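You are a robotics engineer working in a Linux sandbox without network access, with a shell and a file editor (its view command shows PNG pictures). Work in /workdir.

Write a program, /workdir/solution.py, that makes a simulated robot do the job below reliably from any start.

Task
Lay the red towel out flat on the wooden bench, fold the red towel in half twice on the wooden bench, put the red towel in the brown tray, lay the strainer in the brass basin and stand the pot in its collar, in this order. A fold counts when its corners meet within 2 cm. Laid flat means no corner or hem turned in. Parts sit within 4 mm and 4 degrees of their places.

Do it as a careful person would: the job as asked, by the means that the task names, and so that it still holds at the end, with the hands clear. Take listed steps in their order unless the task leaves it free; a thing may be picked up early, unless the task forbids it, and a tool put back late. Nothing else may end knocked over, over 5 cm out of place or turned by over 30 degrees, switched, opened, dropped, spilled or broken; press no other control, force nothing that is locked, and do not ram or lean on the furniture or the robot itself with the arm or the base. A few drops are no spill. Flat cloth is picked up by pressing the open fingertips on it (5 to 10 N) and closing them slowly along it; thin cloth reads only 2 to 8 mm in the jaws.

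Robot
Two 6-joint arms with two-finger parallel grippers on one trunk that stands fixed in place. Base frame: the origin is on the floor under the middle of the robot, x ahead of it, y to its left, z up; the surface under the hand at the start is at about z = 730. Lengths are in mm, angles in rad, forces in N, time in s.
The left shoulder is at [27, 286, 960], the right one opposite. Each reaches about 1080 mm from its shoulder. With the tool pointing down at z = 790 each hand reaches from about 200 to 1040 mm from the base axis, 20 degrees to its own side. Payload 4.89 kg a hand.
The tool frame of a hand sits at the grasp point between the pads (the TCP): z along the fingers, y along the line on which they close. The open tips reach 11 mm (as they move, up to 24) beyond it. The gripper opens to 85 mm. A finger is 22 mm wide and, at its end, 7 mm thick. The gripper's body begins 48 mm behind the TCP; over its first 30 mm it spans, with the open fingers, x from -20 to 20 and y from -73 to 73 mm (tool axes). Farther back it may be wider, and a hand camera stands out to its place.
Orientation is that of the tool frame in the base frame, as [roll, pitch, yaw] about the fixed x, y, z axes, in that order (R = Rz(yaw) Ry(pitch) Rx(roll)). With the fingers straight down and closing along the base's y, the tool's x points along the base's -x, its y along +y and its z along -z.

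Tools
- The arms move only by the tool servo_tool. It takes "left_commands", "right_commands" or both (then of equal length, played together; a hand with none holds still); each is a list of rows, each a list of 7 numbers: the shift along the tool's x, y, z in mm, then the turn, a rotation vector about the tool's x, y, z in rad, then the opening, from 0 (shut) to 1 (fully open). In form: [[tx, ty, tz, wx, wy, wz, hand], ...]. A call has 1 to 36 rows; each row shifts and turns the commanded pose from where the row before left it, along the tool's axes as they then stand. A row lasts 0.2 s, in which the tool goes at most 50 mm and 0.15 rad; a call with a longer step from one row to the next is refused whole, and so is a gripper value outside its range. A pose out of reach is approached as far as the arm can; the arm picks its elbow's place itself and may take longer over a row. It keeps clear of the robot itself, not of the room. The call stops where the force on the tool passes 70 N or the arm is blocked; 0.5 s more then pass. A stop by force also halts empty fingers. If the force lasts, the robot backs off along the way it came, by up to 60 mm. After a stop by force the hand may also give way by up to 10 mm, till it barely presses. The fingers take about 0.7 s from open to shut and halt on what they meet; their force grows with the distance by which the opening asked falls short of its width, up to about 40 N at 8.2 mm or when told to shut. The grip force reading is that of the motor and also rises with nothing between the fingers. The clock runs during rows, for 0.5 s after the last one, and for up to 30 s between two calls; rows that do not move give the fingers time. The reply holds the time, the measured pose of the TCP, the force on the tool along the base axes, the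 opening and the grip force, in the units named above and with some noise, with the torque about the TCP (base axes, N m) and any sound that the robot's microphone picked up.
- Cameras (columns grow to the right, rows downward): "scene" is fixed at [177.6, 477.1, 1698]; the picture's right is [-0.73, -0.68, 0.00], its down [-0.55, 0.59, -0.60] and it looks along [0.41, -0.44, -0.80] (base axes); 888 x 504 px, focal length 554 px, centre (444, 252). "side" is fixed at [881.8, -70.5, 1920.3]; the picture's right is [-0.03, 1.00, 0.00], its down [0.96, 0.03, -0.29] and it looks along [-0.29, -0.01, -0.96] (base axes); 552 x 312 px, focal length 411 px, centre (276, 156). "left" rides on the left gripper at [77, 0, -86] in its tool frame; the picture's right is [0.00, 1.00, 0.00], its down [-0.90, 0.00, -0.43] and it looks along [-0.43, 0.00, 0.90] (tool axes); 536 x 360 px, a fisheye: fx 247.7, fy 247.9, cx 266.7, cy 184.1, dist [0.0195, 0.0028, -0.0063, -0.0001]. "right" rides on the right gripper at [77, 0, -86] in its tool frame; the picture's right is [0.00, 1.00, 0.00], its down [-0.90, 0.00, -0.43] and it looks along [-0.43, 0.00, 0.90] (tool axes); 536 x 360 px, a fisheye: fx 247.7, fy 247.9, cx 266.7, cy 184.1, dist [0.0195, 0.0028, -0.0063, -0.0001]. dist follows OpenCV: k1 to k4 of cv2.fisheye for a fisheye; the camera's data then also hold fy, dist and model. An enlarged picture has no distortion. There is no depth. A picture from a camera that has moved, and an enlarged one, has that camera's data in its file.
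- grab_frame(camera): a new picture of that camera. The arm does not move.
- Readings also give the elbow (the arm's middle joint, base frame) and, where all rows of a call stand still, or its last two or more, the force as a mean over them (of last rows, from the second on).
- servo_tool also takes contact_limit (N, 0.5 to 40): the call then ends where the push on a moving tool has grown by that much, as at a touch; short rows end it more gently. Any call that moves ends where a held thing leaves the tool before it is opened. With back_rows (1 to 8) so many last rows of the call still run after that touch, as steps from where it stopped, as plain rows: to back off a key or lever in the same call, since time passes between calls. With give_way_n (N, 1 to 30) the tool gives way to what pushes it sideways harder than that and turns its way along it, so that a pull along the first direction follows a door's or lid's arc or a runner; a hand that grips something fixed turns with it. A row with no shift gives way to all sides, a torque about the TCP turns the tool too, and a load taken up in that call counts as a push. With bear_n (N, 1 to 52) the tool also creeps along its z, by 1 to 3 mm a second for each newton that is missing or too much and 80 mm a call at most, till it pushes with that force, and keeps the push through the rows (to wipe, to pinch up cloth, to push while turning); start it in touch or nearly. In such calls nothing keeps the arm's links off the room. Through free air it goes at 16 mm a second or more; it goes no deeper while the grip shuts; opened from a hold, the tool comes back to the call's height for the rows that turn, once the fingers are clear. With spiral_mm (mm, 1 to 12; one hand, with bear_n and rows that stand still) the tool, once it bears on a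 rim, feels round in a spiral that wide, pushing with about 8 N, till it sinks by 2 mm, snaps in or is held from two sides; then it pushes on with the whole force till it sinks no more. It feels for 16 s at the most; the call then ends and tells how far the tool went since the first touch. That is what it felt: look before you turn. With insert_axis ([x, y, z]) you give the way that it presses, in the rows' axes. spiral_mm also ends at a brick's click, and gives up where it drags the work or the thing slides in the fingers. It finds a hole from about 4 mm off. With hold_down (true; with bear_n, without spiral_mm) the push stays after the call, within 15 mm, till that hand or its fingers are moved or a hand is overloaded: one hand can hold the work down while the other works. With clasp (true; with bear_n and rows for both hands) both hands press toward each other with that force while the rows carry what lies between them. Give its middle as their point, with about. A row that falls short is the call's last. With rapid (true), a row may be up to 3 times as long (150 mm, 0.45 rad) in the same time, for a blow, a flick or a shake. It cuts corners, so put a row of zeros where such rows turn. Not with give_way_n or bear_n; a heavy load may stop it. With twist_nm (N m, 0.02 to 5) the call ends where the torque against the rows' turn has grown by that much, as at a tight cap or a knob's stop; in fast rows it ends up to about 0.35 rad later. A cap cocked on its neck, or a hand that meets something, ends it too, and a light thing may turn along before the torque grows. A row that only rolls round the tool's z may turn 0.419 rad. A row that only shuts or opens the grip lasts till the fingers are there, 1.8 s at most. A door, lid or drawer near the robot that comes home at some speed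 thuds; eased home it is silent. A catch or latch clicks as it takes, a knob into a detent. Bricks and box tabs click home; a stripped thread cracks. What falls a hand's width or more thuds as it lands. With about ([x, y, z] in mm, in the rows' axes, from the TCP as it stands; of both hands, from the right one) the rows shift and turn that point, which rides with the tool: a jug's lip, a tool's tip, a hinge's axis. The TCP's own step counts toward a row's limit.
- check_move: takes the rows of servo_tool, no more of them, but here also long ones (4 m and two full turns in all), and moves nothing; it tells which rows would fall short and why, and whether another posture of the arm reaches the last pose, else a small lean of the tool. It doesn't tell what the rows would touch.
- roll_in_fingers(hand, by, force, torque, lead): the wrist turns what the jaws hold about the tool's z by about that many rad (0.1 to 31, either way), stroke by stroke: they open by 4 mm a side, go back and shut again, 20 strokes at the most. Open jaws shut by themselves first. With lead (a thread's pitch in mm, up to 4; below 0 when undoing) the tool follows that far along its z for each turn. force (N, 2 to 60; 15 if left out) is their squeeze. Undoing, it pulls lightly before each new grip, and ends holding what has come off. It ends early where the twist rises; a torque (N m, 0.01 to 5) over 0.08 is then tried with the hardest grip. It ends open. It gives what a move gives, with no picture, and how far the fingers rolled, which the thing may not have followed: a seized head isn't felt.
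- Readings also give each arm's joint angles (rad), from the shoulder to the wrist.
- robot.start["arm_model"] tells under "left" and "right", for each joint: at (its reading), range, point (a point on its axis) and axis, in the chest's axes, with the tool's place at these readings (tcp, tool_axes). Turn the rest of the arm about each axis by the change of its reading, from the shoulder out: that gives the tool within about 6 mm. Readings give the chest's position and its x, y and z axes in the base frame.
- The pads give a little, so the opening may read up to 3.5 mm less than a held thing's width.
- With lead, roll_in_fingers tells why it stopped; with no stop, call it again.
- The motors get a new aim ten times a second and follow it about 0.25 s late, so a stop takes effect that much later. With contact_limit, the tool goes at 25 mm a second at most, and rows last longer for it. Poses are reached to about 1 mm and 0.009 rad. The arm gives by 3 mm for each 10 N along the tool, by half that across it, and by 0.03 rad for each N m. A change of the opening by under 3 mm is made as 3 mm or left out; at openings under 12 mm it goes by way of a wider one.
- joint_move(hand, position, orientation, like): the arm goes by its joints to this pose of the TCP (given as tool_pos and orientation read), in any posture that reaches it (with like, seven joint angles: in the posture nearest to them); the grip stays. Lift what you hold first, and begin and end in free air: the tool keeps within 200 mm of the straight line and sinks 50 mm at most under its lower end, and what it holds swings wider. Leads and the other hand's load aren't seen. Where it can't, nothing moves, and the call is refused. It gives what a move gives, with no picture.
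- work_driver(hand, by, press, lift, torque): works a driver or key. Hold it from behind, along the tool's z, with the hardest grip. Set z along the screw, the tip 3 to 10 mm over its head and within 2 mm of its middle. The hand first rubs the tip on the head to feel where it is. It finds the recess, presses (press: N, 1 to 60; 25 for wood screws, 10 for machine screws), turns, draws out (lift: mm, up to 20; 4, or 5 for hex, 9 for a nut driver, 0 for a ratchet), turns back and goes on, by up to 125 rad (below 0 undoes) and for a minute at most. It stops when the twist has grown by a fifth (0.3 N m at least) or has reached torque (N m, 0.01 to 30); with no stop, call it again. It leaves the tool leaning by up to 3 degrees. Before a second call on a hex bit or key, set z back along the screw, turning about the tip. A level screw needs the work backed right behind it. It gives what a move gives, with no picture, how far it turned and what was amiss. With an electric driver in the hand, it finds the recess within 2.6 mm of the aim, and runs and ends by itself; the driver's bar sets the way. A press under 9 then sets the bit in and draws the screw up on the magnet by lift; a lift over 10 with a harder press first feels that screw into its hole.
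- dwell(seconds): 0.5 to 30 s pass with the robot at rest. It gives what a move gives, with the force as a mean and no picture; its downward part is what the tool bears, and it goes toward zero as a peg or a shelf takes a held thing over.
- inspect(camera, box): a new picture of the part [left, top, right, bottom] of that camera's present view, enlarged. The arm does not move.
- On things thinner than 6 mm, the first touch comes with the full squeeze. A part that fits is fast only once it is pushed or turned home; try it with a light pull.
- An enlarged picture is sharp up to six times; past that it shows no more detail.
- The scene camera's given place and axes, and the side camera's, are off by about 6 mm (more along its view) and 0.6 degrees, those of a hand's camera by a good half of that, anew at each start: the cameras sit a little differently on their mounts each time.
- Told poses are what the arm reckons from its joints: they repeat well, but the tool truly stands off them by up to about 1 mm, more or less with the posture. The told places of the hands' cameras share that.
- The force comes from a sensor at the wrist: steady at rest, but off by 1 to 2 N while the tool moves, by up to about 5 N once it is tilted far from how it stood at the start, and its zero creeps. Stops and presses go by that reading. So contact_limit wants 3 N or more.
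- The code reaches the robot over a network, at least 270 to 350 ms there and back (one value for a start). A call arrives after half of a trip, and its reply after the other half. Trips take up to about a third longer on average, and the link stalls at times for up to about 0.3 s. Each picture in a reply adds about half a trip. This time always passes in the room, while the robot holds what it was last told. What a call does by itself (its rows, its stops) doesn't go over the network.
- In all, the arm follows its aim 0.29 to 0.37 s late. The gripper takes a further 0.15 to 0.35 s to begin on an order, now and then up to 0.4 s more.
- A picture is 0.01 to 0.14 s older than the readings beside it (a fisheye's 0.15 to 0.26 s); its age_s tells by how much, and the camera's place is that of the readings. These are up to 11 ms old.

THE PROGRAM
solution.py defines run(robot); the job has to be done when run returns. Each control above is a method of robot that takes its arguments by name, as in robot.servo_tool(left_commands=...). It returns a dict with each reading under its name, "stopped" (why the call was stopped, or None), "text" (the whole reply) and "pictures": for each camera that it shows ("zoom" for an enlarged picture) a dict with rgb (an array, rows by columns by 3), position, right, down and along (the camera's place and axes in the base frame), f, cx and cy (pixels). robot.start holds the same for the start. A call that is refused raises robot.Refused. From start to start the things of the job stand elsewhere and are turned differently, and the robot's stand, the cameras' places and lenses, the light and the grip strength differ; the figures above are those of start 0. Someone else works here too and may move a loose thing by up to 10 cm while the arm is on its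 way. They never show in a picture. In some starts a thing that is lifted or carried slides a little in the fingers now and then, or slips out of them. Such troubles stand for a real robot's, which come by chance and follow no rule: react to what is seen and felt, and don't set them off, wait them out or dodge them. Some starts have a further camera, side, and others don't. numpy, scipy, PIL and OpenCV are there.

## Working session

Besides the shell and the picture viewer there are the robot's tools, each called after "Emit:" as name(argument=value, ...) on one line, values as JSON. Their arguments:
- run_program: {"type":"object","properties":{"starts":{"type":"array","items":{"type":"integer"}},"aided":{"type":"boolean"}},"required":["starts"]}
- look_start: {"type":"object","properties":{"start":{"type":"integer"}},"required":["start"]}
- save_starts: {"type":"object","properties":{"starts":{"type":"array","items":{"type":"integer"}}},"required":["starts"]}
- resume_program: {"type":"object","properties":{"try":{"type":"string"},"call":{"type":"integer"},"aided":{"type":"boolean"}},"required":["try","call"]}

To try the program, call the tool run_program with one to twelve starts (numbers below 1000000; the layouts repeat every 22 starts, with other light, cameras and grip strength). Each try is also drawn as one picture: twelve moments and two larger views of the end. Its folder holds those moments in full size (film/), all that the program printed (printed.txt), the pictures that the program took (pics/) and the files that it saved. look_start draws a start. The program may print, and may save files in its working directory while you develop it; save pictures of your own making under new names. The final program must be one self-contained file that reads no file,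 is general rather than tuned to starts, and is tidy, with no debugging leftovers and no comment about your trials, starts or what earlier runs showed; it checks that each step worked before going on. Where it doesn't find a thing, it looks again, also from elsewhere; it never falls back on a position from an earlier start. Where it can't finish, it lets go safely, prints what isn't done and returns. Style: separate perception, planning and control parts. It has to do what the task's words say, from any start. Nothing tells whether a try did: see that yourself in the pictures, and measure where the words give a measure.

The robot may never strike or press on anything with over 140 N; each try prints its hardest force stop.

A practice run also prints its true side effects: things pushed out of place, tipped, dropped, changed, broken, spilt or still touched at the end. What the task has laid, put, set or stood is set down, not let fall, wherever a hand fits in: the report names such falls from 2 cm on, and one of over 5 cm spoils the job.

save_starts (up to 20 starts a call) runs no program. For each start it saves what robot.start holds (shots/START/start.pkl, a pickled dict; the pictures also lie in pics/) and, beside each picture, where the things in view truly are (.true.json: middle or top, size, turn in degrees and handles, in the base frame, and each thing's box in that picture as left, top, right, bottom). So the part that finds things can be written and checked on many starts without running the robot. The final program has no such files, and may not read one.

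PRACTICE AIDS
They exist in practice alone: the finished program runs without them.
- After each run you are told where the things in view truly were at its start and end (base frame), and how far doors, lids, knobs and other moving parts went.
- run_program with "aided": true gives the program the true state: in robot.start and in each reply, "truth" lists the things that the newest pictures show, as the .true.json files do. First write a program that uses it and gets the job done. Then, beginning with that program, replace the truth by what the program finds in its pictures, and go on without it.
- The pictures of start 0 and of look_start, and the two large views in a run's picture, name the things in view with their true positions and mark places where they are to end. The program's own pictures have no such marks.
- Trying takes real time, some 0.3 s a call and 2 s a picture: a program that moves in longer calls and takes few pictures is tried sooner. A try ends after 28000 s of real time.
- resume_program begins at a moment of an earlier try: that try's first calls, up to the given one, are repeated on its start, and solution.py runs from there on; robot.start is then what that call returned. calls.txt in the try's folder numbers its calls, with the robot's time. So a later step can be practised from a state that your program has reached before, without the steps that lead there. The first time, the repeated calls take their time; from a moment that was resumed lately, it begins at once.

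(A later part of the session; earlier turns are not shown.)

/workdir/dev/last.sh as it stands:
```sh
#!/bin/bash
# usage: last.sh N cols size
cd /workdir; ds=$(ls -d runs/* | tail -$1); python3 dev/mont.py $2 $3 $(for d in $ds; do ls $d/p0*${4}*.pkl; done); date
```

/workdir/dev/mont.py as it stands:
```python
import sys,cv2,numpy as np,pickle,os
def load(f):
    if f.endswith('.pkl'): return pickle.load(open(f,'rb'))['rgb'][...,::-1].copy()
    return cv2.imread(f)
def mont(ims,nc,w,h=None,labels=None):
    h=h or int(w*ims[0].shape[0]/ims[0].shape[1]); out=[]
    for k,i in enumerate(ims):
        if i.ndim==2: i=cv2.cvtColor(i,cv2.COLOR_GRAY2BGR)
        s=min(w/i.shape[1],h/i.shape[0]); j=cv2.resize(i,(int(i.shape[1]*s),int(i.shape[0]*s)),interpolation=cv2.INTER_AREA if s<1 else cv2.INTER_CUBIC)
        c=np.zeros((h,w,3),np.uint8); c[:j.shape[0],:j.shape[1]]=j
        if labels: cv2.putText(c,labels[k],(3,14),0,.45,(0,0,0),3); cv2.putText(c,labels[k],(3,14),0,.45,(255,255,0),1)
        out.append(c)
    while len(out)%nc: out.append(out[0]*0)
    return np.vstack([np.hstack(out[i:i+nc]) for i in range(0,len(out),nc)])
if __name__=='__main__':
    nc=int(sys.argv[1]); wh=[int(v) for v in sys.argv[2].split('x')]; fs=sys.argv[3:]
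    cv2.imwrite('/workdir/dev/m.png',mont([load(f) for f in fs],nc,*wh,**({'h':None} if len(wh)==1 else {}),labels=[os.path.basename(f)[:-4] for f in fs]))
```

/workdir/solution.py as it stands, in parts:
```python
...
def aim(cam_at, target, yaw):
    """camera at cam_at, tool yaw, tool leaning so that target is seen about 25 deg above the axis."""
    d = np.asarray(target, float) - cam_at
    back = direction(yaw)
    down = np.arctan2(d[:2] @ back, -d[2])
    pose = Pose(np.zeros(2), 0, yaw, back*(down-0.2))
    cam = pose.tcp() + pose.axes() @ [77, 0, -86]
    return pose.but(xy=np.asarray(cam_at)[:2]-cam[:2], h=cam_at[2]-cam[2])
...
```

View /workdir/dev/m.png

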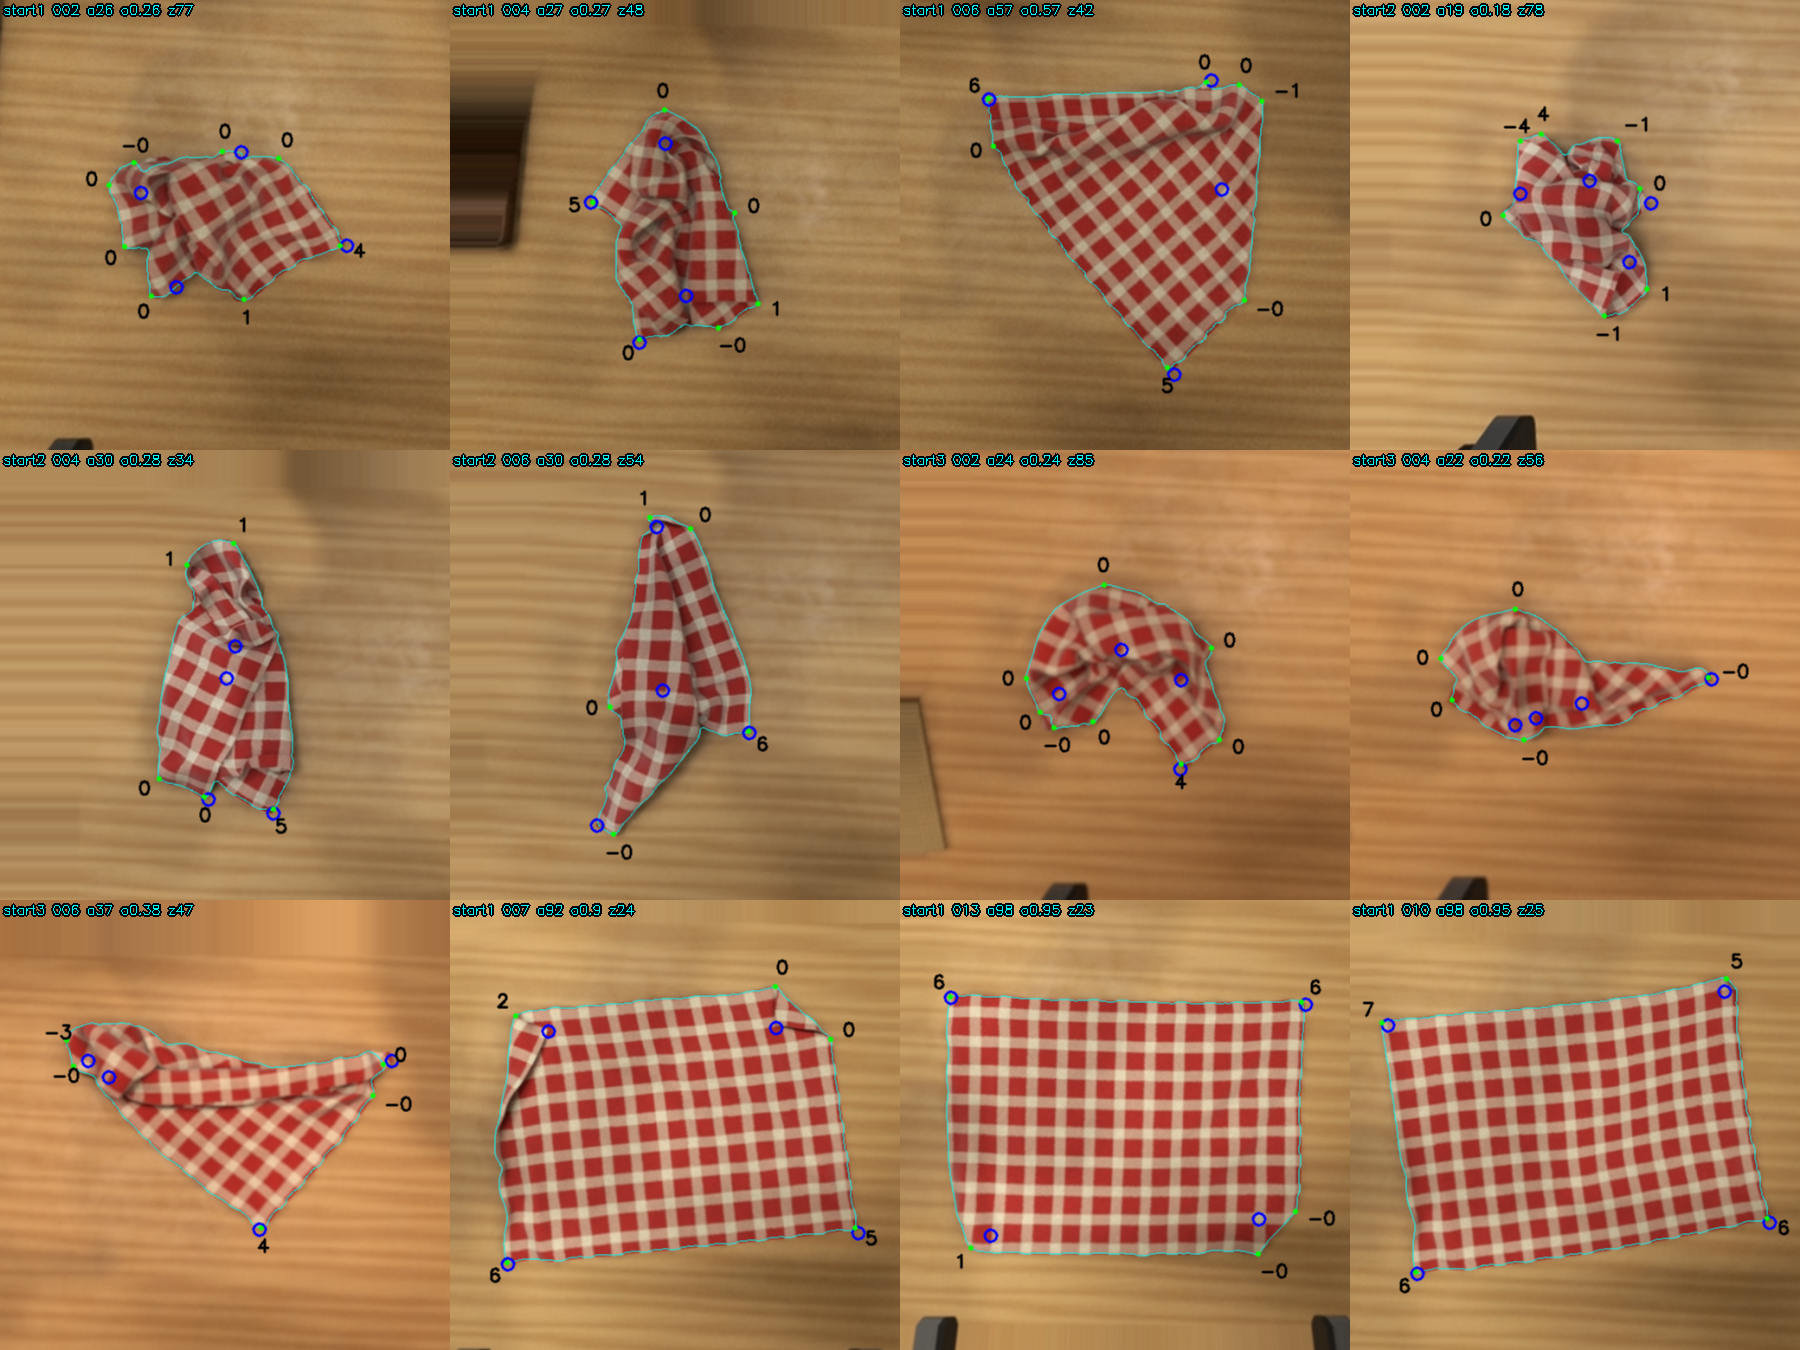

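```bash
mkdir -p /workdir/src && cd /workdir && cat > src/10_geometry.py <<'E'
"""Lay the towel flat, fold it twice, put it in the tray, then stack the basin, strainer and pot.

The parts, in order: geometry, perception, planning, control, the job.
Lengths are in mm and angles in rad; a height named h is counted from the bench top.
"""
from dataclasses import dataclass, replace
from itertools import combinations

import cv2
import numpy as np
from scipy import ndimage, optimize
from scipy.spatial.transform import Rotation

BENCH_Z = 730.0
BENCH_SIZE = np.array([820.0, 1220.0])
LONG, SHORT = 400.0, 300.0

HANDS = ('left', 'right')
SIDE = {'left': 1, 'right': -1}
OTHER = {'left': 'right', 'right': 'left'}
FULL_GAP = 85.0
CAMERA_IN_TOOL = np.array([77.0, 0.0, -86.0])
TOOL_DOWN = np.diag([-1.0, 1.0, -1.0])


# ---------------------------------------------------------------------------
# Geometry
# ---------------------------------------------------------------------------

def unit(v):
    v = np.asarray(v, float)
    return v / np.maximum(np.linalg.norm(v, axis=-1, keepdims=True), 1e-9)


def dist(a, b):
    return float(np.linalg.norm(np.subtract(a, b)))


def perp(v):
    return np.array([-v[1], v[0]])


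def heading(v):
    return float(np.arctan2(v[1], v[0]))


def direction(angle):
    return np.stack([np.cos(angle), np.sin(angle)], -1)


def wrap(angle, period=2 * np.pi):
    return (angle + period / 2) % period - period / 2


def facing(v, toward):
    """v or its opposite, whichever agrees with toward."""
    return v if v @ toward >= 0 else -v


def swing(lean):
    """The rotation that swings a hanging axis toward the level vector lean, by its length."""
    return Rotation.from_rotvec([lean[1], -lean[0], 0]).as_matrix()


def tip_length(gap):
    """How far the fingertips reach beyond the tool's centre point at this opening."""
    return float(np.interp(gap, [20, 30, 40, 50, 60, 70, 85], [24, 23.2, 22.3, 20.8, 18.7, 16.1, 10.8]))


@dataclass(frozen=True)
class Pose:
    """A hand, placed by the point between its fingertips. At yaw 0 it closes along y."""
    xy: np.ndarray
    h: float
    yaw: float = 0.0
    lean: tuple = (0.0, 0.0)
    gap: float = FULL_GAP
    squeeze: bool = False

    def but(self, **changes):
        return replace(self, **changes)

    def vector(self):
        return np.array([*self.xy, self.h, self.yaw, *self.lean, self.gap], float)

    def toward(self, goal, share):
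        v = self.vector() + share * (goal.vector() - self.vector())
        return Pose(v[:2], v[2], v[3], v[4:6], v[6], goal.squeeze)

    def axes(self):
        return swing(self.lean) @ Rotation.from_euler('z', self.yaw).as_matrix() @ TOOL_DOWN

    def with_axes(self, axes):
        lean = unit(axes[:2, 2]) * np.arccos(np.clip(-axes[2, 2], -1, 1))
        yaw = heading((swing(-lean) @ axes @ TOOL_DOWN)[:2, 0])
        return self.but(yaw=self.yaw + wrap(yaw - self.yaw), lean=lean)

    def tipped(self, lean):
        return self.with_axes(swing(lean) @ self.axes())

    def shifted(self, by):
        return self.but(xy=self.xy + by[:2], h=self.h + by[2])

    def tcp(self):
        return np.array([*self.xy, BENCH_Z + self.h]) - tip_length(self.gap) * self.axes()[:, 2]

    def camera(self):
        return self.tcp() + self.axes() @ CAMERA_IN_TOOL


E
cat > src/30_reach.py <<'E'
# ---------------------------------------------------------------------------
# Planning: reach
# ---------------------------------------------------------------------------

def arm_base(hand):
    return np.array([60.0, 420.0 * SIDE[hand], 960.0])


def wrist_place(hand, pose):
    """How far out and how far up from the shoulder the forearm must end for this pose."""
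    along = pose.axes()[:, 2]
    wrist = pose.tcp() - 242 * along - arm_base(hand)
    out = direction(heading(wrist) + SIDE[hand] * np.arcsin(min(1.0, 134 / np.hypot(*wrist[:2]))))
    end = wrist - 100 * unit(np.cross(along, [*perp(out), 0]))
    return end[:2] @ out, end[2]


def overreach(hand, pose):
    """1 where the pose is too far for the arm, -1 where it is too near, else 0."""
    out, up = wrist_place(hand, pose)
    return int(np.hypot(out, up) > 805) - int(out < 170)


def within_reach(hand, pose):
    """The same fingertip place, with the hand leant as little as brings it into reach."""
    out = unit(pose.xy - arm_base(hand)[:2])
    for _ in range(25):
        excess = overreach(hand, pose)
        if not excess:
            break
        pose = pose.tipped(0.05 * excess * out)
    return pose


def easy_yaw(hand, xy):
    """The yaw at which the wrist's last joint is in the middle of its range."""
    out = xy - arm_base(hand)[:2]
    return heading(out) + SIDE[hand] * 134 / np.linalg.norm(out)


def yaw_for(closing, near=0.0):
    """The yaw nearest to near at which the fingers close along this line."""
    return near + wrap(heading(closing) - np.pi / 2 - near, np.pi)


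def eye_pose(xy, height, yaw=0.0):
    """A pose whose camera is right above xy, with the fingers out of the way."""
    pose = Pose(np.zeros(2), 0.0, yaw, -0.12 * direction(yaw))
    return pose.shifted(np.array([*xy, BENCH_Z + height]) - pose.camera())


E
cat > src/40_control.py <<'E'
# ---------------------------------------------------------------------------
# Control
# ---------------------------------------------------------------------------

class Trouble(Exception):
    """A step did not go as planned."""


@dataclass
class Leg:
    """A straight move of one or both hands, in rows of at most step mm, and no fewer than rows."""
    goals: dict
    step: float = 44.0
    rows: int = 1


def alter(poses, **changes):
    return {hand: pose.but(**changes) for hand, pose in poses.items()}


class Arms:
    def __init__(self, robot):
        self.robot = robot
        self.reading = robot.start
        self.aim = {}
        for hand in HANDS:
            xy = np.array(self.reading[hand + '_tool_pos'][:2])
            self.aim[hand] = Pose(xy, 0.0, easy_yaw(hand, xy), gap=min(self.opening(hand), FULL_GAP))

    def opening(self, hand):
        return self.reading[hand + '_finger_gap']

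    def force(self, hand):
        return np.array(self.reading[hand + '_wrist_force'])

    def pose(self, hand):
        axes = Rotation.from_euler('xyz', self.reading[hand + '_orientation']).as_matrix()
        tcp = np.array(self.reading[hand + '_tool_pos'])
        pose = self.aim[hand].but(yaw=easy_yaw(hand, tcp[:2])).with_axes(axes)
        return pose.shifted(tcp - pose.tcp())

    def poses(self, hands=HANDS):
        return {hand: self.pose(hand) for hand in hands}

    def waypoints(self, legs):
        way = {hand: [self.pose(hand)] for hand in HANDS if any(hand in leg.goals for leg in legs)}
        for leg in legs:
            ends = {hand: (poses[-1], within_reach(hand, leg.goals[hand]) if hand in leg.goals else poses[-1])
                    for hand, poses in way.items()}
            count = leg.rows
            for start, goal in ends.values():
                change = goal.vector() - start.vector()
                count = max(count, np.linalg.norm(change[:3]) / leg.step, dist(start.tcp(), goal.tcp()) / 45,
                            (abs(change[3]) + np.hypot(*change[4:6])) / 0.14)
            count = int(np.ceil(count))
            for hand, (start, goal) in ends.items():
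                way[hand] += [start.toward(goal, (k + 1) / count) for k in range(count)]
        return way

    @staticmethod
    def row(start, goal):
        back = start.axes().T
        turn = Rotation.from_matrix(back @ goal.axes()).as_rotvec()
        opening = 0.0 if goal.squeeze else np.clip(goal.gap / FULL_GAP, 0, 1)
        return [float(v) for v in (*back @ (goal.tcp() - start.tcp()), *turn, opening)]

    def go(self, *legs, **options):
        """Play the legs. Returns whether a touch that was asked for ended them."""
        way = self.waypoints([leg if isinstance(leg, Leg) else Leg(leg) for leg in legs])
        for first in range(0, max(map(len, way.values())) - 1, 36):
            part = {hand: poses[first:first + 37] for hand, poses in way.items()}
            rows = {hand + '_commands': list(map(self.row, poses, poses[1:])) for hand, poses in part.items()}
            try:
                self.reading = self.robot.servo_tool(**rows, **options)
            except self.robot.Refused as refusal:
                raise Trouble(f'a move was refused: {refusal}') from refusal
            stopped = self.reading['stopped']
            short = 'out of reach' in self.reading['text']
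            self.aim.update({hand: poses[0 if stopped or short else -1] for hand, poses in part.items()})
            if stopped and 'as much as was asked' in stopped:
                return True
            if short or (stopped and 'spiral_mm' not in options):
                raise Trouble(stopped or 'a pose was out of reach')
        return False

    def press(self, poses, newtons):
        """Set the fingertips down on the bench; returns the poses that push with that force."""
        free = {hand: self.force(hand)[2] for hand in poses}
        self.go(Leg(alter(poses, h=12), step=30), Leg(alter(poses, h=0.5), step=6))
        return {hand: pose.but(h=self.pose(hand).h + 0.3 * (self.force(hand)[2] - free[hand] - newtons))
                for hand, pose in poses.items()}


E
cat > dev/debug.py <<'E'

# ---- development hooks ----
import pickle, time
class Spy:
    def __init__(s, robot):
        s.r = robot; s.start = robot.start; s.Refused = robot.Refused; s.n = 0; s.truth = {}; s.state = robot.start; s.tag = ''; s.log = open('log.txt', 'w'); s.t0 = time.time(); s.note(robot.start)
    def note(s, o):
        for t in o.get('truth') or []: s.truth[t['name']] = t
        if 'left_tool_pos' in o: s.state = o
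        for k, p in (o.get('pictures') or {}).items():
            if o is s.start: break
            s.n += 1
            pickle.dump(dict(p, truth=dict(s.truth), state={k: v for k, v in s.state.items() if k not in ('pictures', 'truth')}), open(f'p{s.n:03d}_{s.tag}.pkl', 'wb'))
            t = s.truth.get('red towel', {})
            s.say(f'pic {s.n} {s.tag}', np.array(t.get('own_corners', []), int).tolist(), t.get('lies_open'), t.get('top_z'))
        return o
    def say(s, *a): print(*a, file=s.log, flush=True)
    def __getattr__(s, name):
        def call(**k):
            o = s.note(getattr(s.r, name)(**k))
            if name == 'servo_tool':
                ex = ' | '.join(l[:260] for l in o['text'].split('\n') if not l.startswith(('left_', 'right_', 'time', 'chest', 'left joints', 'right joints', 'truth')))
                s.say(f"  [{time.time()-s.t0:.0f}] t={o['time']}", *[f"{h[0]} {np.round(np.array(o[h+'_tool_pos'])-[0,0,730],1).tolist()} F{o[h+'_wrist_force']} g{o[h+'_finger_gap']}" for h in HANDS if h+'_commands' in k], ex)
            return o
        return call
_run = run
def run(robot):
    global SPY
    SPY = Spy(robot)
    _run(SPY)
def corners(): return np.array(SPY.truth['red towel']['own_corners'])
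def pic(cam, box=None, tag=''):
    SPY.tag = tag
    o = SPY.grab_frame(camera=cam) if box is None else SPY.inspect(camera=cam, box=[int(v) for v in box])
    return next(iter(o['pictures'].values()))
E
cat > dev/e12.py <<'E'
def run(robot):
    a = Arms(robot)
    pic('left', [157, 10, 377, 210], 's'); K = corners()[:, :2]
    W = np.array([600., 0])
    def look(tag):
        a.go({'left': eye_pose(W, 500), 'right': Pose(W+[-50, -400], 250)}); pic('left', [157, 10, 377, 210], tag); print(tag, corners().astype(int).tolist(), SPY.truth['red towel']['top_z'])
    def pinch(G, bite, gap):
        P = {h: Pose(xy+u*(bite-gap/2), 50, yaw, gap=gap) for h, (xy, u, yaw) in G.items()}
        a.go(P); D = a.press(P, 8)
        a.go(Leg(D), Leg({h: D[h].but(gap=0, xy=xy+u*bite) for h, (xy, u, yaw) in G.items()}, rows=8))
        print('gap', [a.opening(h) for h in G], [a.force(h) for h in G]); return a.poses(G)
    def fold(P, u, L, top, lean, hend):
        legs = []
        for s in np.linspace(0, 1, 13)[1:]:
            x = L*(0.6*(1-np.cos(np.pi*s))/2+0.4*s)
            legs.append(Leg({h: p.but(xy=p.xy+u*x, h=top*np.sin(np.pi*s)+hend*s, lean=-u*lean*max(0, 2*s-1)) for h, p in P.items()}))
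        a.go(*legs[:6])
        for h in P: pic(h, [167, 110, 367, 300], 'top')
        a.go(*legs[6:])
        for h in P: pic(h, [167, 110, 367, 300], 'end')
        E = a.poses(P)
        a.go(Leg(alter(E, gap=20), rows=3), {h: p.but(gap=20).shifted(-60*p.axes()[:, 2]) for h, p in E.items()})
    e = unit(K[1]-K[0]); u = facing(perp(e), [1, 0])
    P = pinch({'left': (K[0]+e*11, u, yaw_for(u, -1.5)), 'right': (K[1]-e*11, u, yaw_for(u, 1.5))}, 25, 40)
    fold(P, u, 300-25-20, 115, .6, 12)
    look('fold1')
E
cat > dev/mk.sh <<'E'
#!/bin/bash
cd /workdir; cat src/*.py "$@" dev/debug.py > solution.py; python3 -m py_compile solution.py
E
chmod +x dev/mk.sh; dev/mk.sh dev/e12.py
```

```text
(no output)
```

Emit:
resume_program(try="008_start1", call=74, aided=true)

```text
start 1: the program ran to its end; ended at 217 s after 13 calls; force stops 0; side effects: none; picture: runs/014_start1/film.png
truly, at the start (base frame, mm): red towel middle [614.0, 176.0, 750.0], its own corners [[720.0, 119.0, 731.0], [576.0, 183.0, 731.0], [566.0, 117.0, 733.0], [693.0, 232.0, 731.0]], 21% lying open; wooden bench top [728.0, -270.0, 730.0], turned 90.0 degrees; towel tray top [455.0, -458.0, 735.0], turned -96.0 degrees; brass basin middle [698.0, -500.0, 755.0], turned -78.0 degrees; brass strainer middle [824.0, -709.0, 744.0], turned -58.0 degrees; brass water pot middle [838.0, -556.0, 783.0], turned -78.0 degrees; brown tray middle [455.0, -458.0, 741.0], turned -96.0 degrees
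truly, at the end (base frame, mm): red towel middle [643.0, 33.0, 737.0], its own corners [[745.0, 210.0, 747.0], [449.0, -45.0, 731.0], [706.0, -152.0, 739.0], [702.0, 158.0, 731.0]], 60% lying open; wooden bench top [728.0, -270.0, 730.0], turned 90.0 degrees; towel tray top [455.0, -458.0, 735.0], turned -96.0 degrees; brass basin middle [698.0, -500.0, 755.0], turned -78.0 degrees; brass strainer middle [824.0, -709.0, 744.0], turned -58.0 degrees; brass water pot middle [838.0, -556.0, 783.0], turned -78.0 degrees; brown tray middle [455.0, -458.0, 741.0], turned -96.0 degrees; reed mat middle [763.0, -572.0, 732.0], turned -78.0 degrees
gap [2.1, 0.0] [array([-2.1, -1.5,  7.2]), array([-0.6,  0.7,  2.5])]
fold1 [[745, 210, 747], [449, -45, 731], [706, -152, 739], [702, 158, 731]] 770.0
```

```bash
cd /workdir && dev/last.sh 1 3 560x530; cat $(ls -d runs/* | tail -1)/log.txt
```

```text
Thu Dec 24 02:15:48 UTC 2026
pic 1 s [[458, 211, 731], [450, -199, 731], [725, -153, 731], [706, 157, 732]] 0.95 753.0
  [4] t=193.4 l [461.6, 198.9, 72.2] F[0.4, -0.5, -0.2] g40.0 r [454.0, -189.3, 71.6] F[0.8, 0.3, 0.7] g40.0 
  [6] t=195.1 l [462.9, 199.4, 23.9] F[-0.5, -0.5, 3.6] g40.0 r [455.5, -187.3, 23.5] F[-0.5, 0.2, 3.6] g40.0 
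  [14] t=197.8 l [483.0, 199.3, 25.9] F[-2.1, -1.5, 7.2] g2.1 r [474.9, -188.5, 25.4] F[-0.6, 0.7, 2.5] g0.0 
  [21] t=200.0 l [610.9, 197.0, 142.0] F[0.1, -0.3, 0.3] g2.1 r [603.8, -191.4, 142.5] F[0.5, 0.1, 0.1] g0.0 
pic 2 top [[611, 204, 847], [433, -110, 731], [710, -152, 738], [703, 157, 732]] 0.71 858.0
pic 3 top [[611, 204, 847], [433, -110, 731], [710, -152, 738], [703, 157, 732]] 0.71 858.0
  [32] t=203.0 l [751.4, 194.1, 32.1] F[0.8, 0.4, 0.5] g2.1 r [743.6, -193.8, 32.1] F[0.1, 0.4, 0.0] g0.0 
pic 4 end [[738, 202, 742], [449, -45, 731], [706, -152, 739], [703, 157, 731]] 0.59 770.0
pic 5 end [[738, 202, 741], [449, -45, 731], [706, -152, 739], [703, 157, 731]] 0.59 770.0
  [56] t=211.2 l [784.2, 194.1, 82.0] F[0.1, 0.3, 0.4] g20.5 r [777.1, -194.8, 81.6] F[-0.2, 0.3, 0.2] g20.0 
  [61] t=216.2 l [667.1, 1.4, 406.0] F[0.4, -0.6, 0.3] g85.1 r [550.7, -400.1, 261.2] F[0.3, 0.3, 0.0] g85.1 
pic 6 fold1 [[745, 210, 747], [449, -45, 731], [706, -152, 739], [702, 158, 731]] 0.6 770.0
```

View /workdir/dev/m.png

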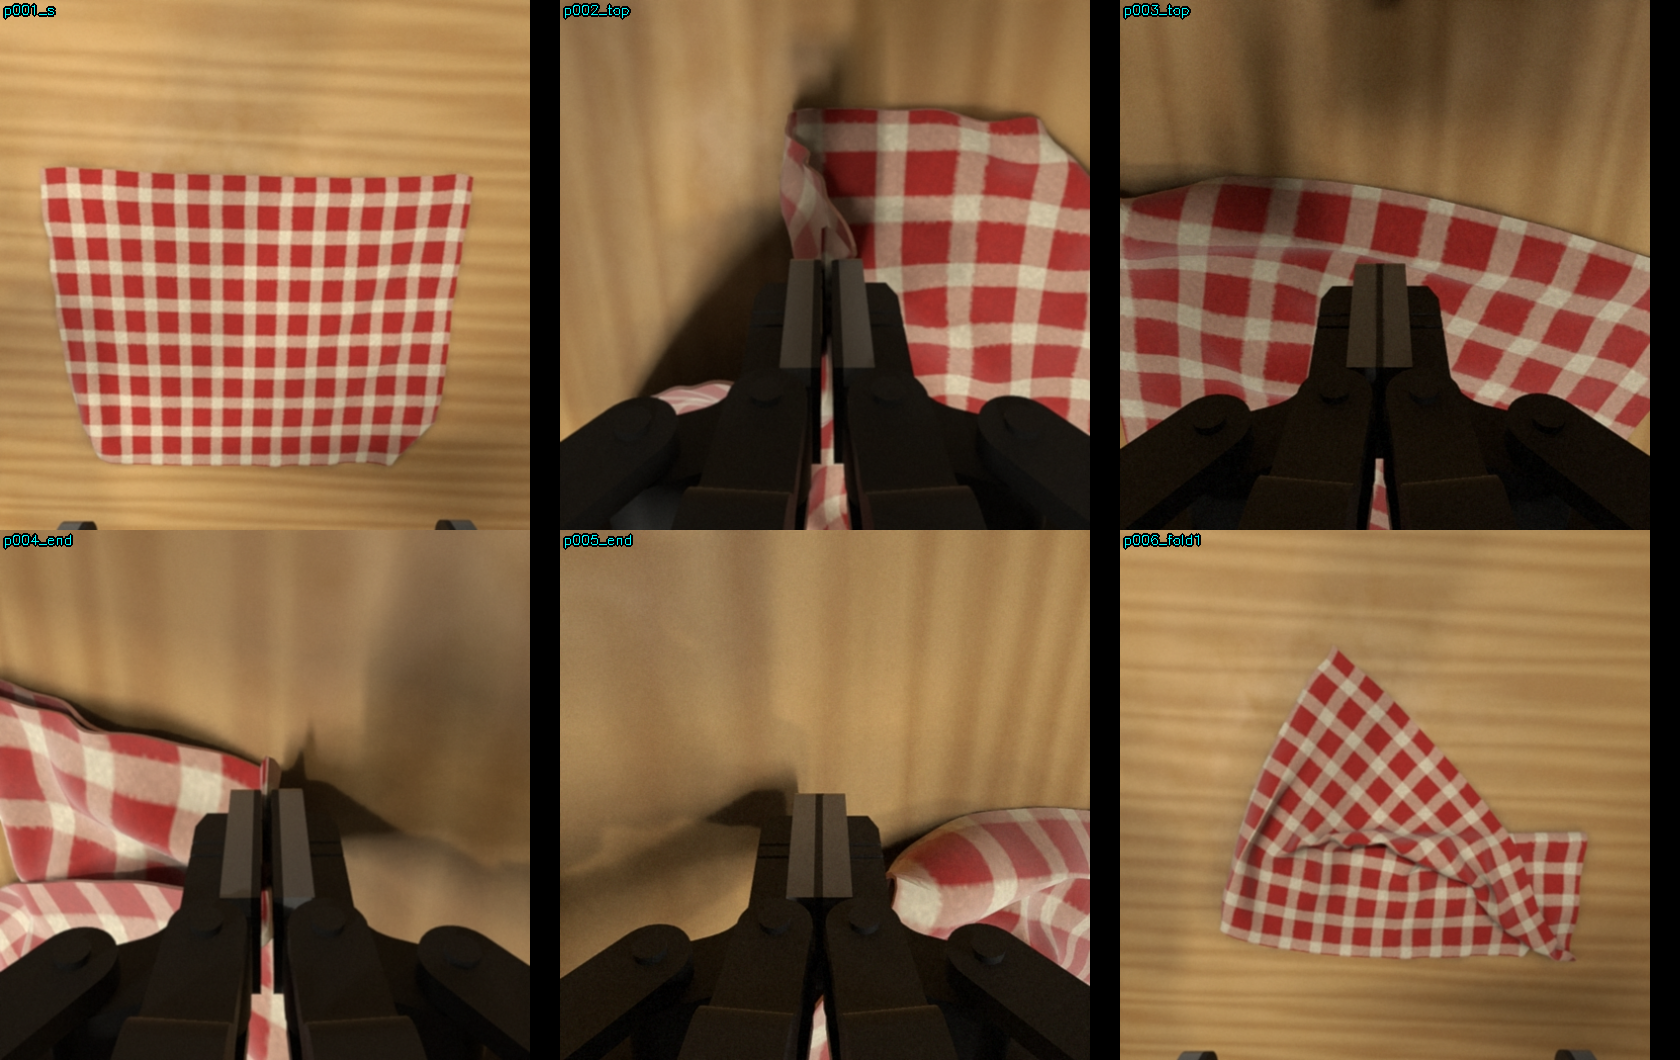

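```bash
cd /workdir && cat > dev/e13.py <<'E'
def run(robot):
    a = Arms(robot)
    pic('left', [157, 10, 377, 210], 's'); K = corners()[:, :2]
    e = unit(K[1]-K[0]); u = facing(perp(e), [1, 0])
    G = {'left': (K[0]+e*11, u, yaw_for(u, -1.5), 45), 'right': (K[1]-e*11, u, yaw_for(u, 1.5), 25)}
    P = {h: Pose(xy+u*(bite-(bite+10)/2), 50, yaw, gap=bite+10) for h, (xy, u, yaw, bite) in G.items()}
    a.go(P); D = a.press(P, 9); a.go(D)
    E = {h: D[h].but(gap=0, xy=xy+u*bite) for h, (xy, u, yaw, bite) in G.items()}
    for s in (0, .35, .55, .75, 1):
        if s: a.go(Leg({h: D[h].toward(E[h], s) for h in G}, rows=3))
        for h in P: pic(h, [187, 150, 347, 260], h)
    a.go(alter(E, h=40))
    for h in P: pic(h, [187, 150, 347, 260], h)
    a.go(alter(E, h=5), Leg(alter(E, h=5, gap=60), rows=4))
    for h in P: pic(h, [187, 150, 347, 260], h)
    a.go(alter(E, h=40, gap=85))
    for h in P: pic(h, [187, 110, 347, 220], h)
E
dev/mk.sh dev/e13.py
```

```text
(no output)
```

Emit:
resume_program(try="008_start1", call=74, aided=true)

```text
start 1: the program ran to its end; ended at 215 s after 27 calls; force stops 0; side effects: none; picture: runs/015_start1/film.png
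truly, at the start (base frame, mm): red towel middle [614.0, 176.0, 750.0], its own corners [[720.0, 119.0, 731.0], [576.0, 183.0, 731.0], [566.0, 117.0, 733.0], [693.0, 232.0, 731.0]], 21% lying open; wooden bench top [728.0, -270.0, 730.0], turned 90.0 degrees; towel tray top [455.0, -458.0, 735.0], turned -96.0 degrees; brass basin middle [698.0, -500.0, 755.0], turned -78.0 degrees; brass strainer middle [824.0, -709.0, 744.0], turned -58.0 degrees; brass water pot middle [838.0, -556.0, 783.0], turned -78.0 degrees; brown tray middle [455.0, -458.0, 741.0], turned -96.0 degrees
truly, at the end (base frame, mm): red towel middle [596.0, 5.0, 733.0], its own corners [[481.0, 212.0, 731.0], [449.0, -194.0, 731.0], [723.0, -151.0, 731.0], [692.0, 161.0, 732.0]], 91% lying open; wooden bench top [728.0, -270.0, 730.0], turned 90.0 degrees; towel tray top [455.0, -458.0, 735.0], turned -96.0 degrees; brass basin middle [698.0, -500.0, 755.0], turned -78.0 degrees; brass strainer middle [824.0, -709.0, 744.0], turned -58.0 degrees; brass water pot middle [838.0, -556.0, 783.0], turned -78.0 degrees; brown tray middle [455.0, -458.0, 741.0], turned -96.0 degrees
```

```bash
cd /workdir && d=$(ls -d runs/* | tail -1); python3 dev/mont.py 4 480x330 $d/p*left.pkl $d/p*right.pkl; grep -v right $d/log.txt
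```

```text
pic 1 s [[458, 211, 731], [450, -199, 731], [725, -153, 731], [706, 157, 732]] 0.95 753.0
  [4] t=193.5 l [474.1, 198.8, 69.6] F[0.1, -0.5, -0.2] g55.2 r [456.9, -188.9, 71.8] F[0.3, -0.3, 0.7] g34.7 
  [7] t=195.2 l [475.3, 199.3, 21.3] F[0.4, -0.5, 3.6] g55.7 r [457.2, -188.2, 24.2] F[-0.7, 0.7, 3.3] g34.7 
  [9] t=196.3 l [476.1, 199.8, 20.9] F[0.8, -1.4, 6.1] g55.9 r [458.8, -188.2, 23.8] F[-0.3, 0.0, 7.9] g35.2 
pic 2 left [[458, 210, 731], [450, -200, 731], [725, -153, 731], [706, 157, 732]] 0.95 753.0
  [17] t=198.7 l [485.0, 199.4, 24.0] F[1.6, -1.8, 10.1] g34.7 r [464.0, -188.2, 25.0] F[0.2, 0.4, 9.9] g23.2 
pic 4 left [[469, 211, 732], [453, -199, 731], [725, -153, 731], [706, 157, 732]] 0.94 753.0
  [25] t=201.2 l [490.7, 199.2, 24.6] F[1.8, -0.6, 11.2] g24.8 r [466.7, -188.1, 25.3] F[-1.4, -1.0, 16.0] g15.2 
pic 6 left [[481, 209, 731], [458, -200, 730], [725, -153, 731], [705, 157, 732]] 0.93 753.0
  [33] t=203.7 l [494.3, 199.1, 25.0] F[-3.2, -1.8, 15.1] g15.6 r [471.2, -188.4, 25.2] F[-2.8, 1.2, 19.3] g9.7 
pic 8 left [[489, 209, 731], [465, -199, 730], [725, -153, 731], [704, 157, 732]] 0.92 752.0
  [42] t=206.1 l [502.4, 199.6, 25.5] F[-3.7, -1.1, 16.8] g2.3 r [474.9, -188.3, 25.1] F[1.0, 1.3, 9.2] g0.0 
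pic 10 left [[502, 211, 736], [476, -199, 730], [725, -153, 731], [704, 157, 732]] 0.87 754.0
  [50] t=208.1 l [503.0, 199.4, 56.2] F[0.5, -0.4, -0.6] g2.3 r [475.5, -189.2, 54.1] F[-0.3, 0.2, 0.0] g0.0 
pic 12 left [[503, 211, 767], [448, -193, 731], [723, -151, 731], [695, 159, 732]] 0.88 783.0
  [58] t=211.5 l [503.3, 199.5, 24.3] F[-0.1, -0.3, 0.1] g60.0 r [475.2, -188.2, 23.6] F[-0.5, 0.2, 0.3] g59.6 
pic 14 left [[481, 212, 731], [449, -194, 731], [723, -151, 731], [692, 161, 732]] 0.91 755.0
  [64] t=214.1 l [502.7, 198.8, 50.7] F[0.7, -0.5, -0.4] g85.1 r [475.0, -188.5, 51.6] F[0.2, 0.6, 0.1] g85.1 
pic 16 left [[481, 212, 731], [449, -194, 731], [723, -151, 731], [692, 161, 732]] 0.91 755.0
```

View /workdir/dev/m.png

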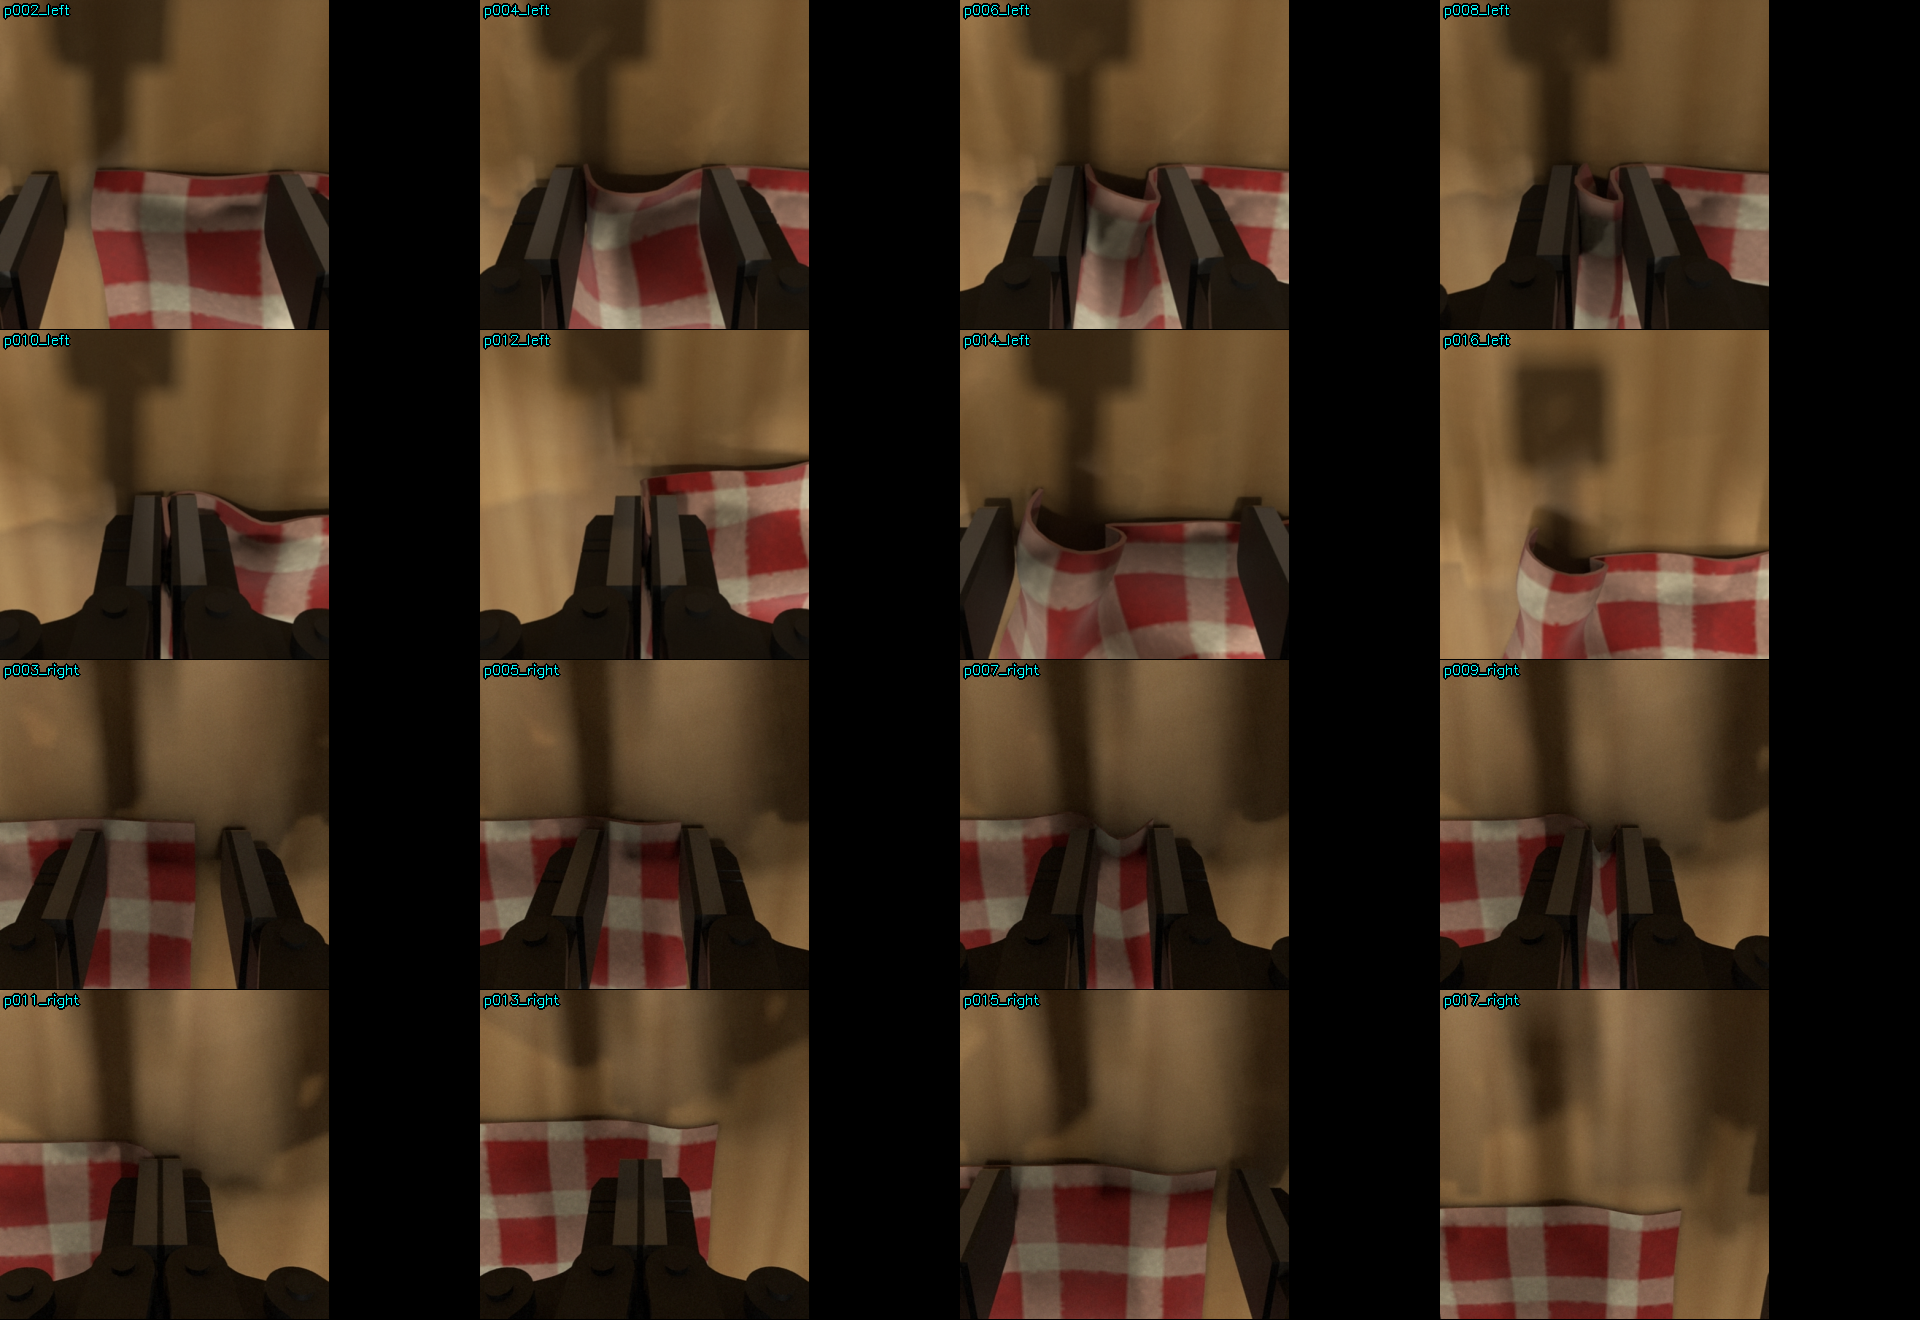

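```bash
cd /workdir && cat > dev/e14.py <<'E'
def run(robot):
    a = Arms(robot)
    pic('left', [157, 10, 377, 210], 's')
    for ang, off, bite, F in TESTS:
        K = corners()[:, :2]; G = {}
        for h, i in (('left', 0), ('right', 1)):
            e1 = unit(K[1-i]-K[i]); e2 = facing(perp(e1), [1, 0])
            u = e2*np.cos(np.radians(ang)) + e1*np.sin(np.radians(ang)); v = facing(perp(u), e1-e2)
            G[h] = (K[i]+v*off, u, yaw_for(u, -1.2*SIDE[h]))
        gap = bite+14
        P = {h: Pose(xy+u*(bite-gap/2), 30, yaw, gap=gap) for h, (xy, u, yaw) in G.items()}
        a.go(P); D = a.press(P, F)
        E = {h: D[h].but(gap=0, xy=xy+u*bite) for h, (xy, u, yaw) in G.items()}
        a.go(D, Leg(E, rows=8)); g0 = {h: (a.opening(h), a.force(h)[2]) for h in G}
        try: a.go({h: E[h].but(h=50, xy=E[h].xy+G[h][1]*(30-bite)) for h in G})
        except Trouble as t: print(t)
        for h in P: pic(h, [187, 150, 347, 260], h)
        inh = {h: np.round(a.pose(h).axes().T @ (corners()[i]-[*a.pose(h).xy, a.pose(h).h+730])) for h, i in (('left', 0), ('right', 1))}; g1 = {h: a.opening(h) for h in G}
        B = {h: E[h].but(h=6, xy=G[h][0]+G[h][1]*4) for h in G}
        try: a.go(B, Leg(alter(B, gap=40), rows=3), alter(B, h=40, gap=60))
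        except Trouble as t: print(t)
        for h in P: pic(h, [187, 110, 347, 220], h)
        for h, i in (('left', 0), ('right', 1)): print(ang, off, bite, F, h, *g0[h], g1[h], inh[h], 'after', corners()[i]-[*K[i], 731])
TESTS = [(0, 2, 15, 8), (45, 0, 12, 8), (0, 3, 25, 8), (22, 0, 20, 8), (0, 4, 32, 8)]
E
dev/mk.sh dev/e14.py
```

```text
(no output)
```

Emit:
resume_program(try="008_start1", call=74, aided=true)

```text
start 1: the program ran to its end; ended at 252 s after 46 calls; force stops 0; side effects: none; picture: runs/016_start1/film.png
truly, at the start (base frame, mm): red towel middle [614.0, 176.0, 750.0], its own corners [[720.0, 119.0, 731.0], [576.0, 183.0, 731.0], [566.0, 117.0, 733.0], [693.0, 232.0, 731.0]], 21% lying open; wooden bench top [728.0, -270.0, 730.0], turned 90.0 degrees; towel tray top [455.0, -458.0, 735.0], turned -96.0 degrees; brass basin middle [698.0, -500.0, 755.0], turned -78.0 degrees; brass strainer middle [824.0, -709.0, 744.0], turned -58.0 degrees; brass water pot middle [838.0, -556.0, 783.0], turned -78.0 degrees; brown tray middle [455.0, -458.0, 741.0], turned -96.0 degrees
truly, at the end (base frame, mm): red towel middle [556.0, 4.0, 733.0], its own corners [[422.0, 217.0, 738.0], [424.0, -187.0, 733.0], [674.0, -155.0, 731.0], [666.0, 157.0, 732.0]], 94% lying open; wooden bench top [728.0, -270.0, 730.0], turned 90.0 degrees; towel tray top [455.0, -458.0, 735.0], turned -96.0 degrees; brass basin middle [698.0, -500.0, 755.0], turned -78.0 degrees; brass strainer middle [824.0, -709.0, 744.0], turned -58.0 degrees; brass water pot middle [838.0, -556.0, 783.0], turned -78.0 degrees; brown tray middle [455.0, -458.0, 741.0], turned -96.0 degrees
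0 2 15 8 left 1.6 7.9 1.6 [-10.   1.  -6.] after [1. 1. 9.]
0 2 15 8 right 0.0 8.6 0.0 [-7. 33. 46.] after [-3.  8.  0.]
45 0 12 8 left 0.0 5.4 0.0 [ -3. -32.  44.] after [-4.  1.  3.]
45 0 12 8 right 0.0 3.4 0.0 [ 1. 31. 47.] after [ 1. -1.  0.]
0 3 25 8 left 2.1 9.2 2.1 [ 5. -0. -4.] after [-11.   3.   6.]
0 3 25 8 right 2.3 3.7 2.3 [ 1. -0.  1.] after [-8. -1.  0.]
22 0 20 8 left 1.6 3.2 1.6 [ -3.  -0. -10.] after [-8. -1.  3.]
22 0 20 8 right 2.3 8.2 2.3 [-6.  0.  1.] after [-6.  6.  0.]
0 4 32 8 left 2.1 27.1 2.1 [ 2. -0. -7.] after [-14.   2.   7.]
0 4 32 8 right 2.3 3.1 2.3 [ 1.  0. -9.] after [-10.   0.   2.]
```

```bash
cd /workdir && d=$(ls -d runs/* | tail -1); python3 dev/mont.py 4 330x330 $(ls $d/p*.pkl | tail -n +2)
```

```text
(no output)
```

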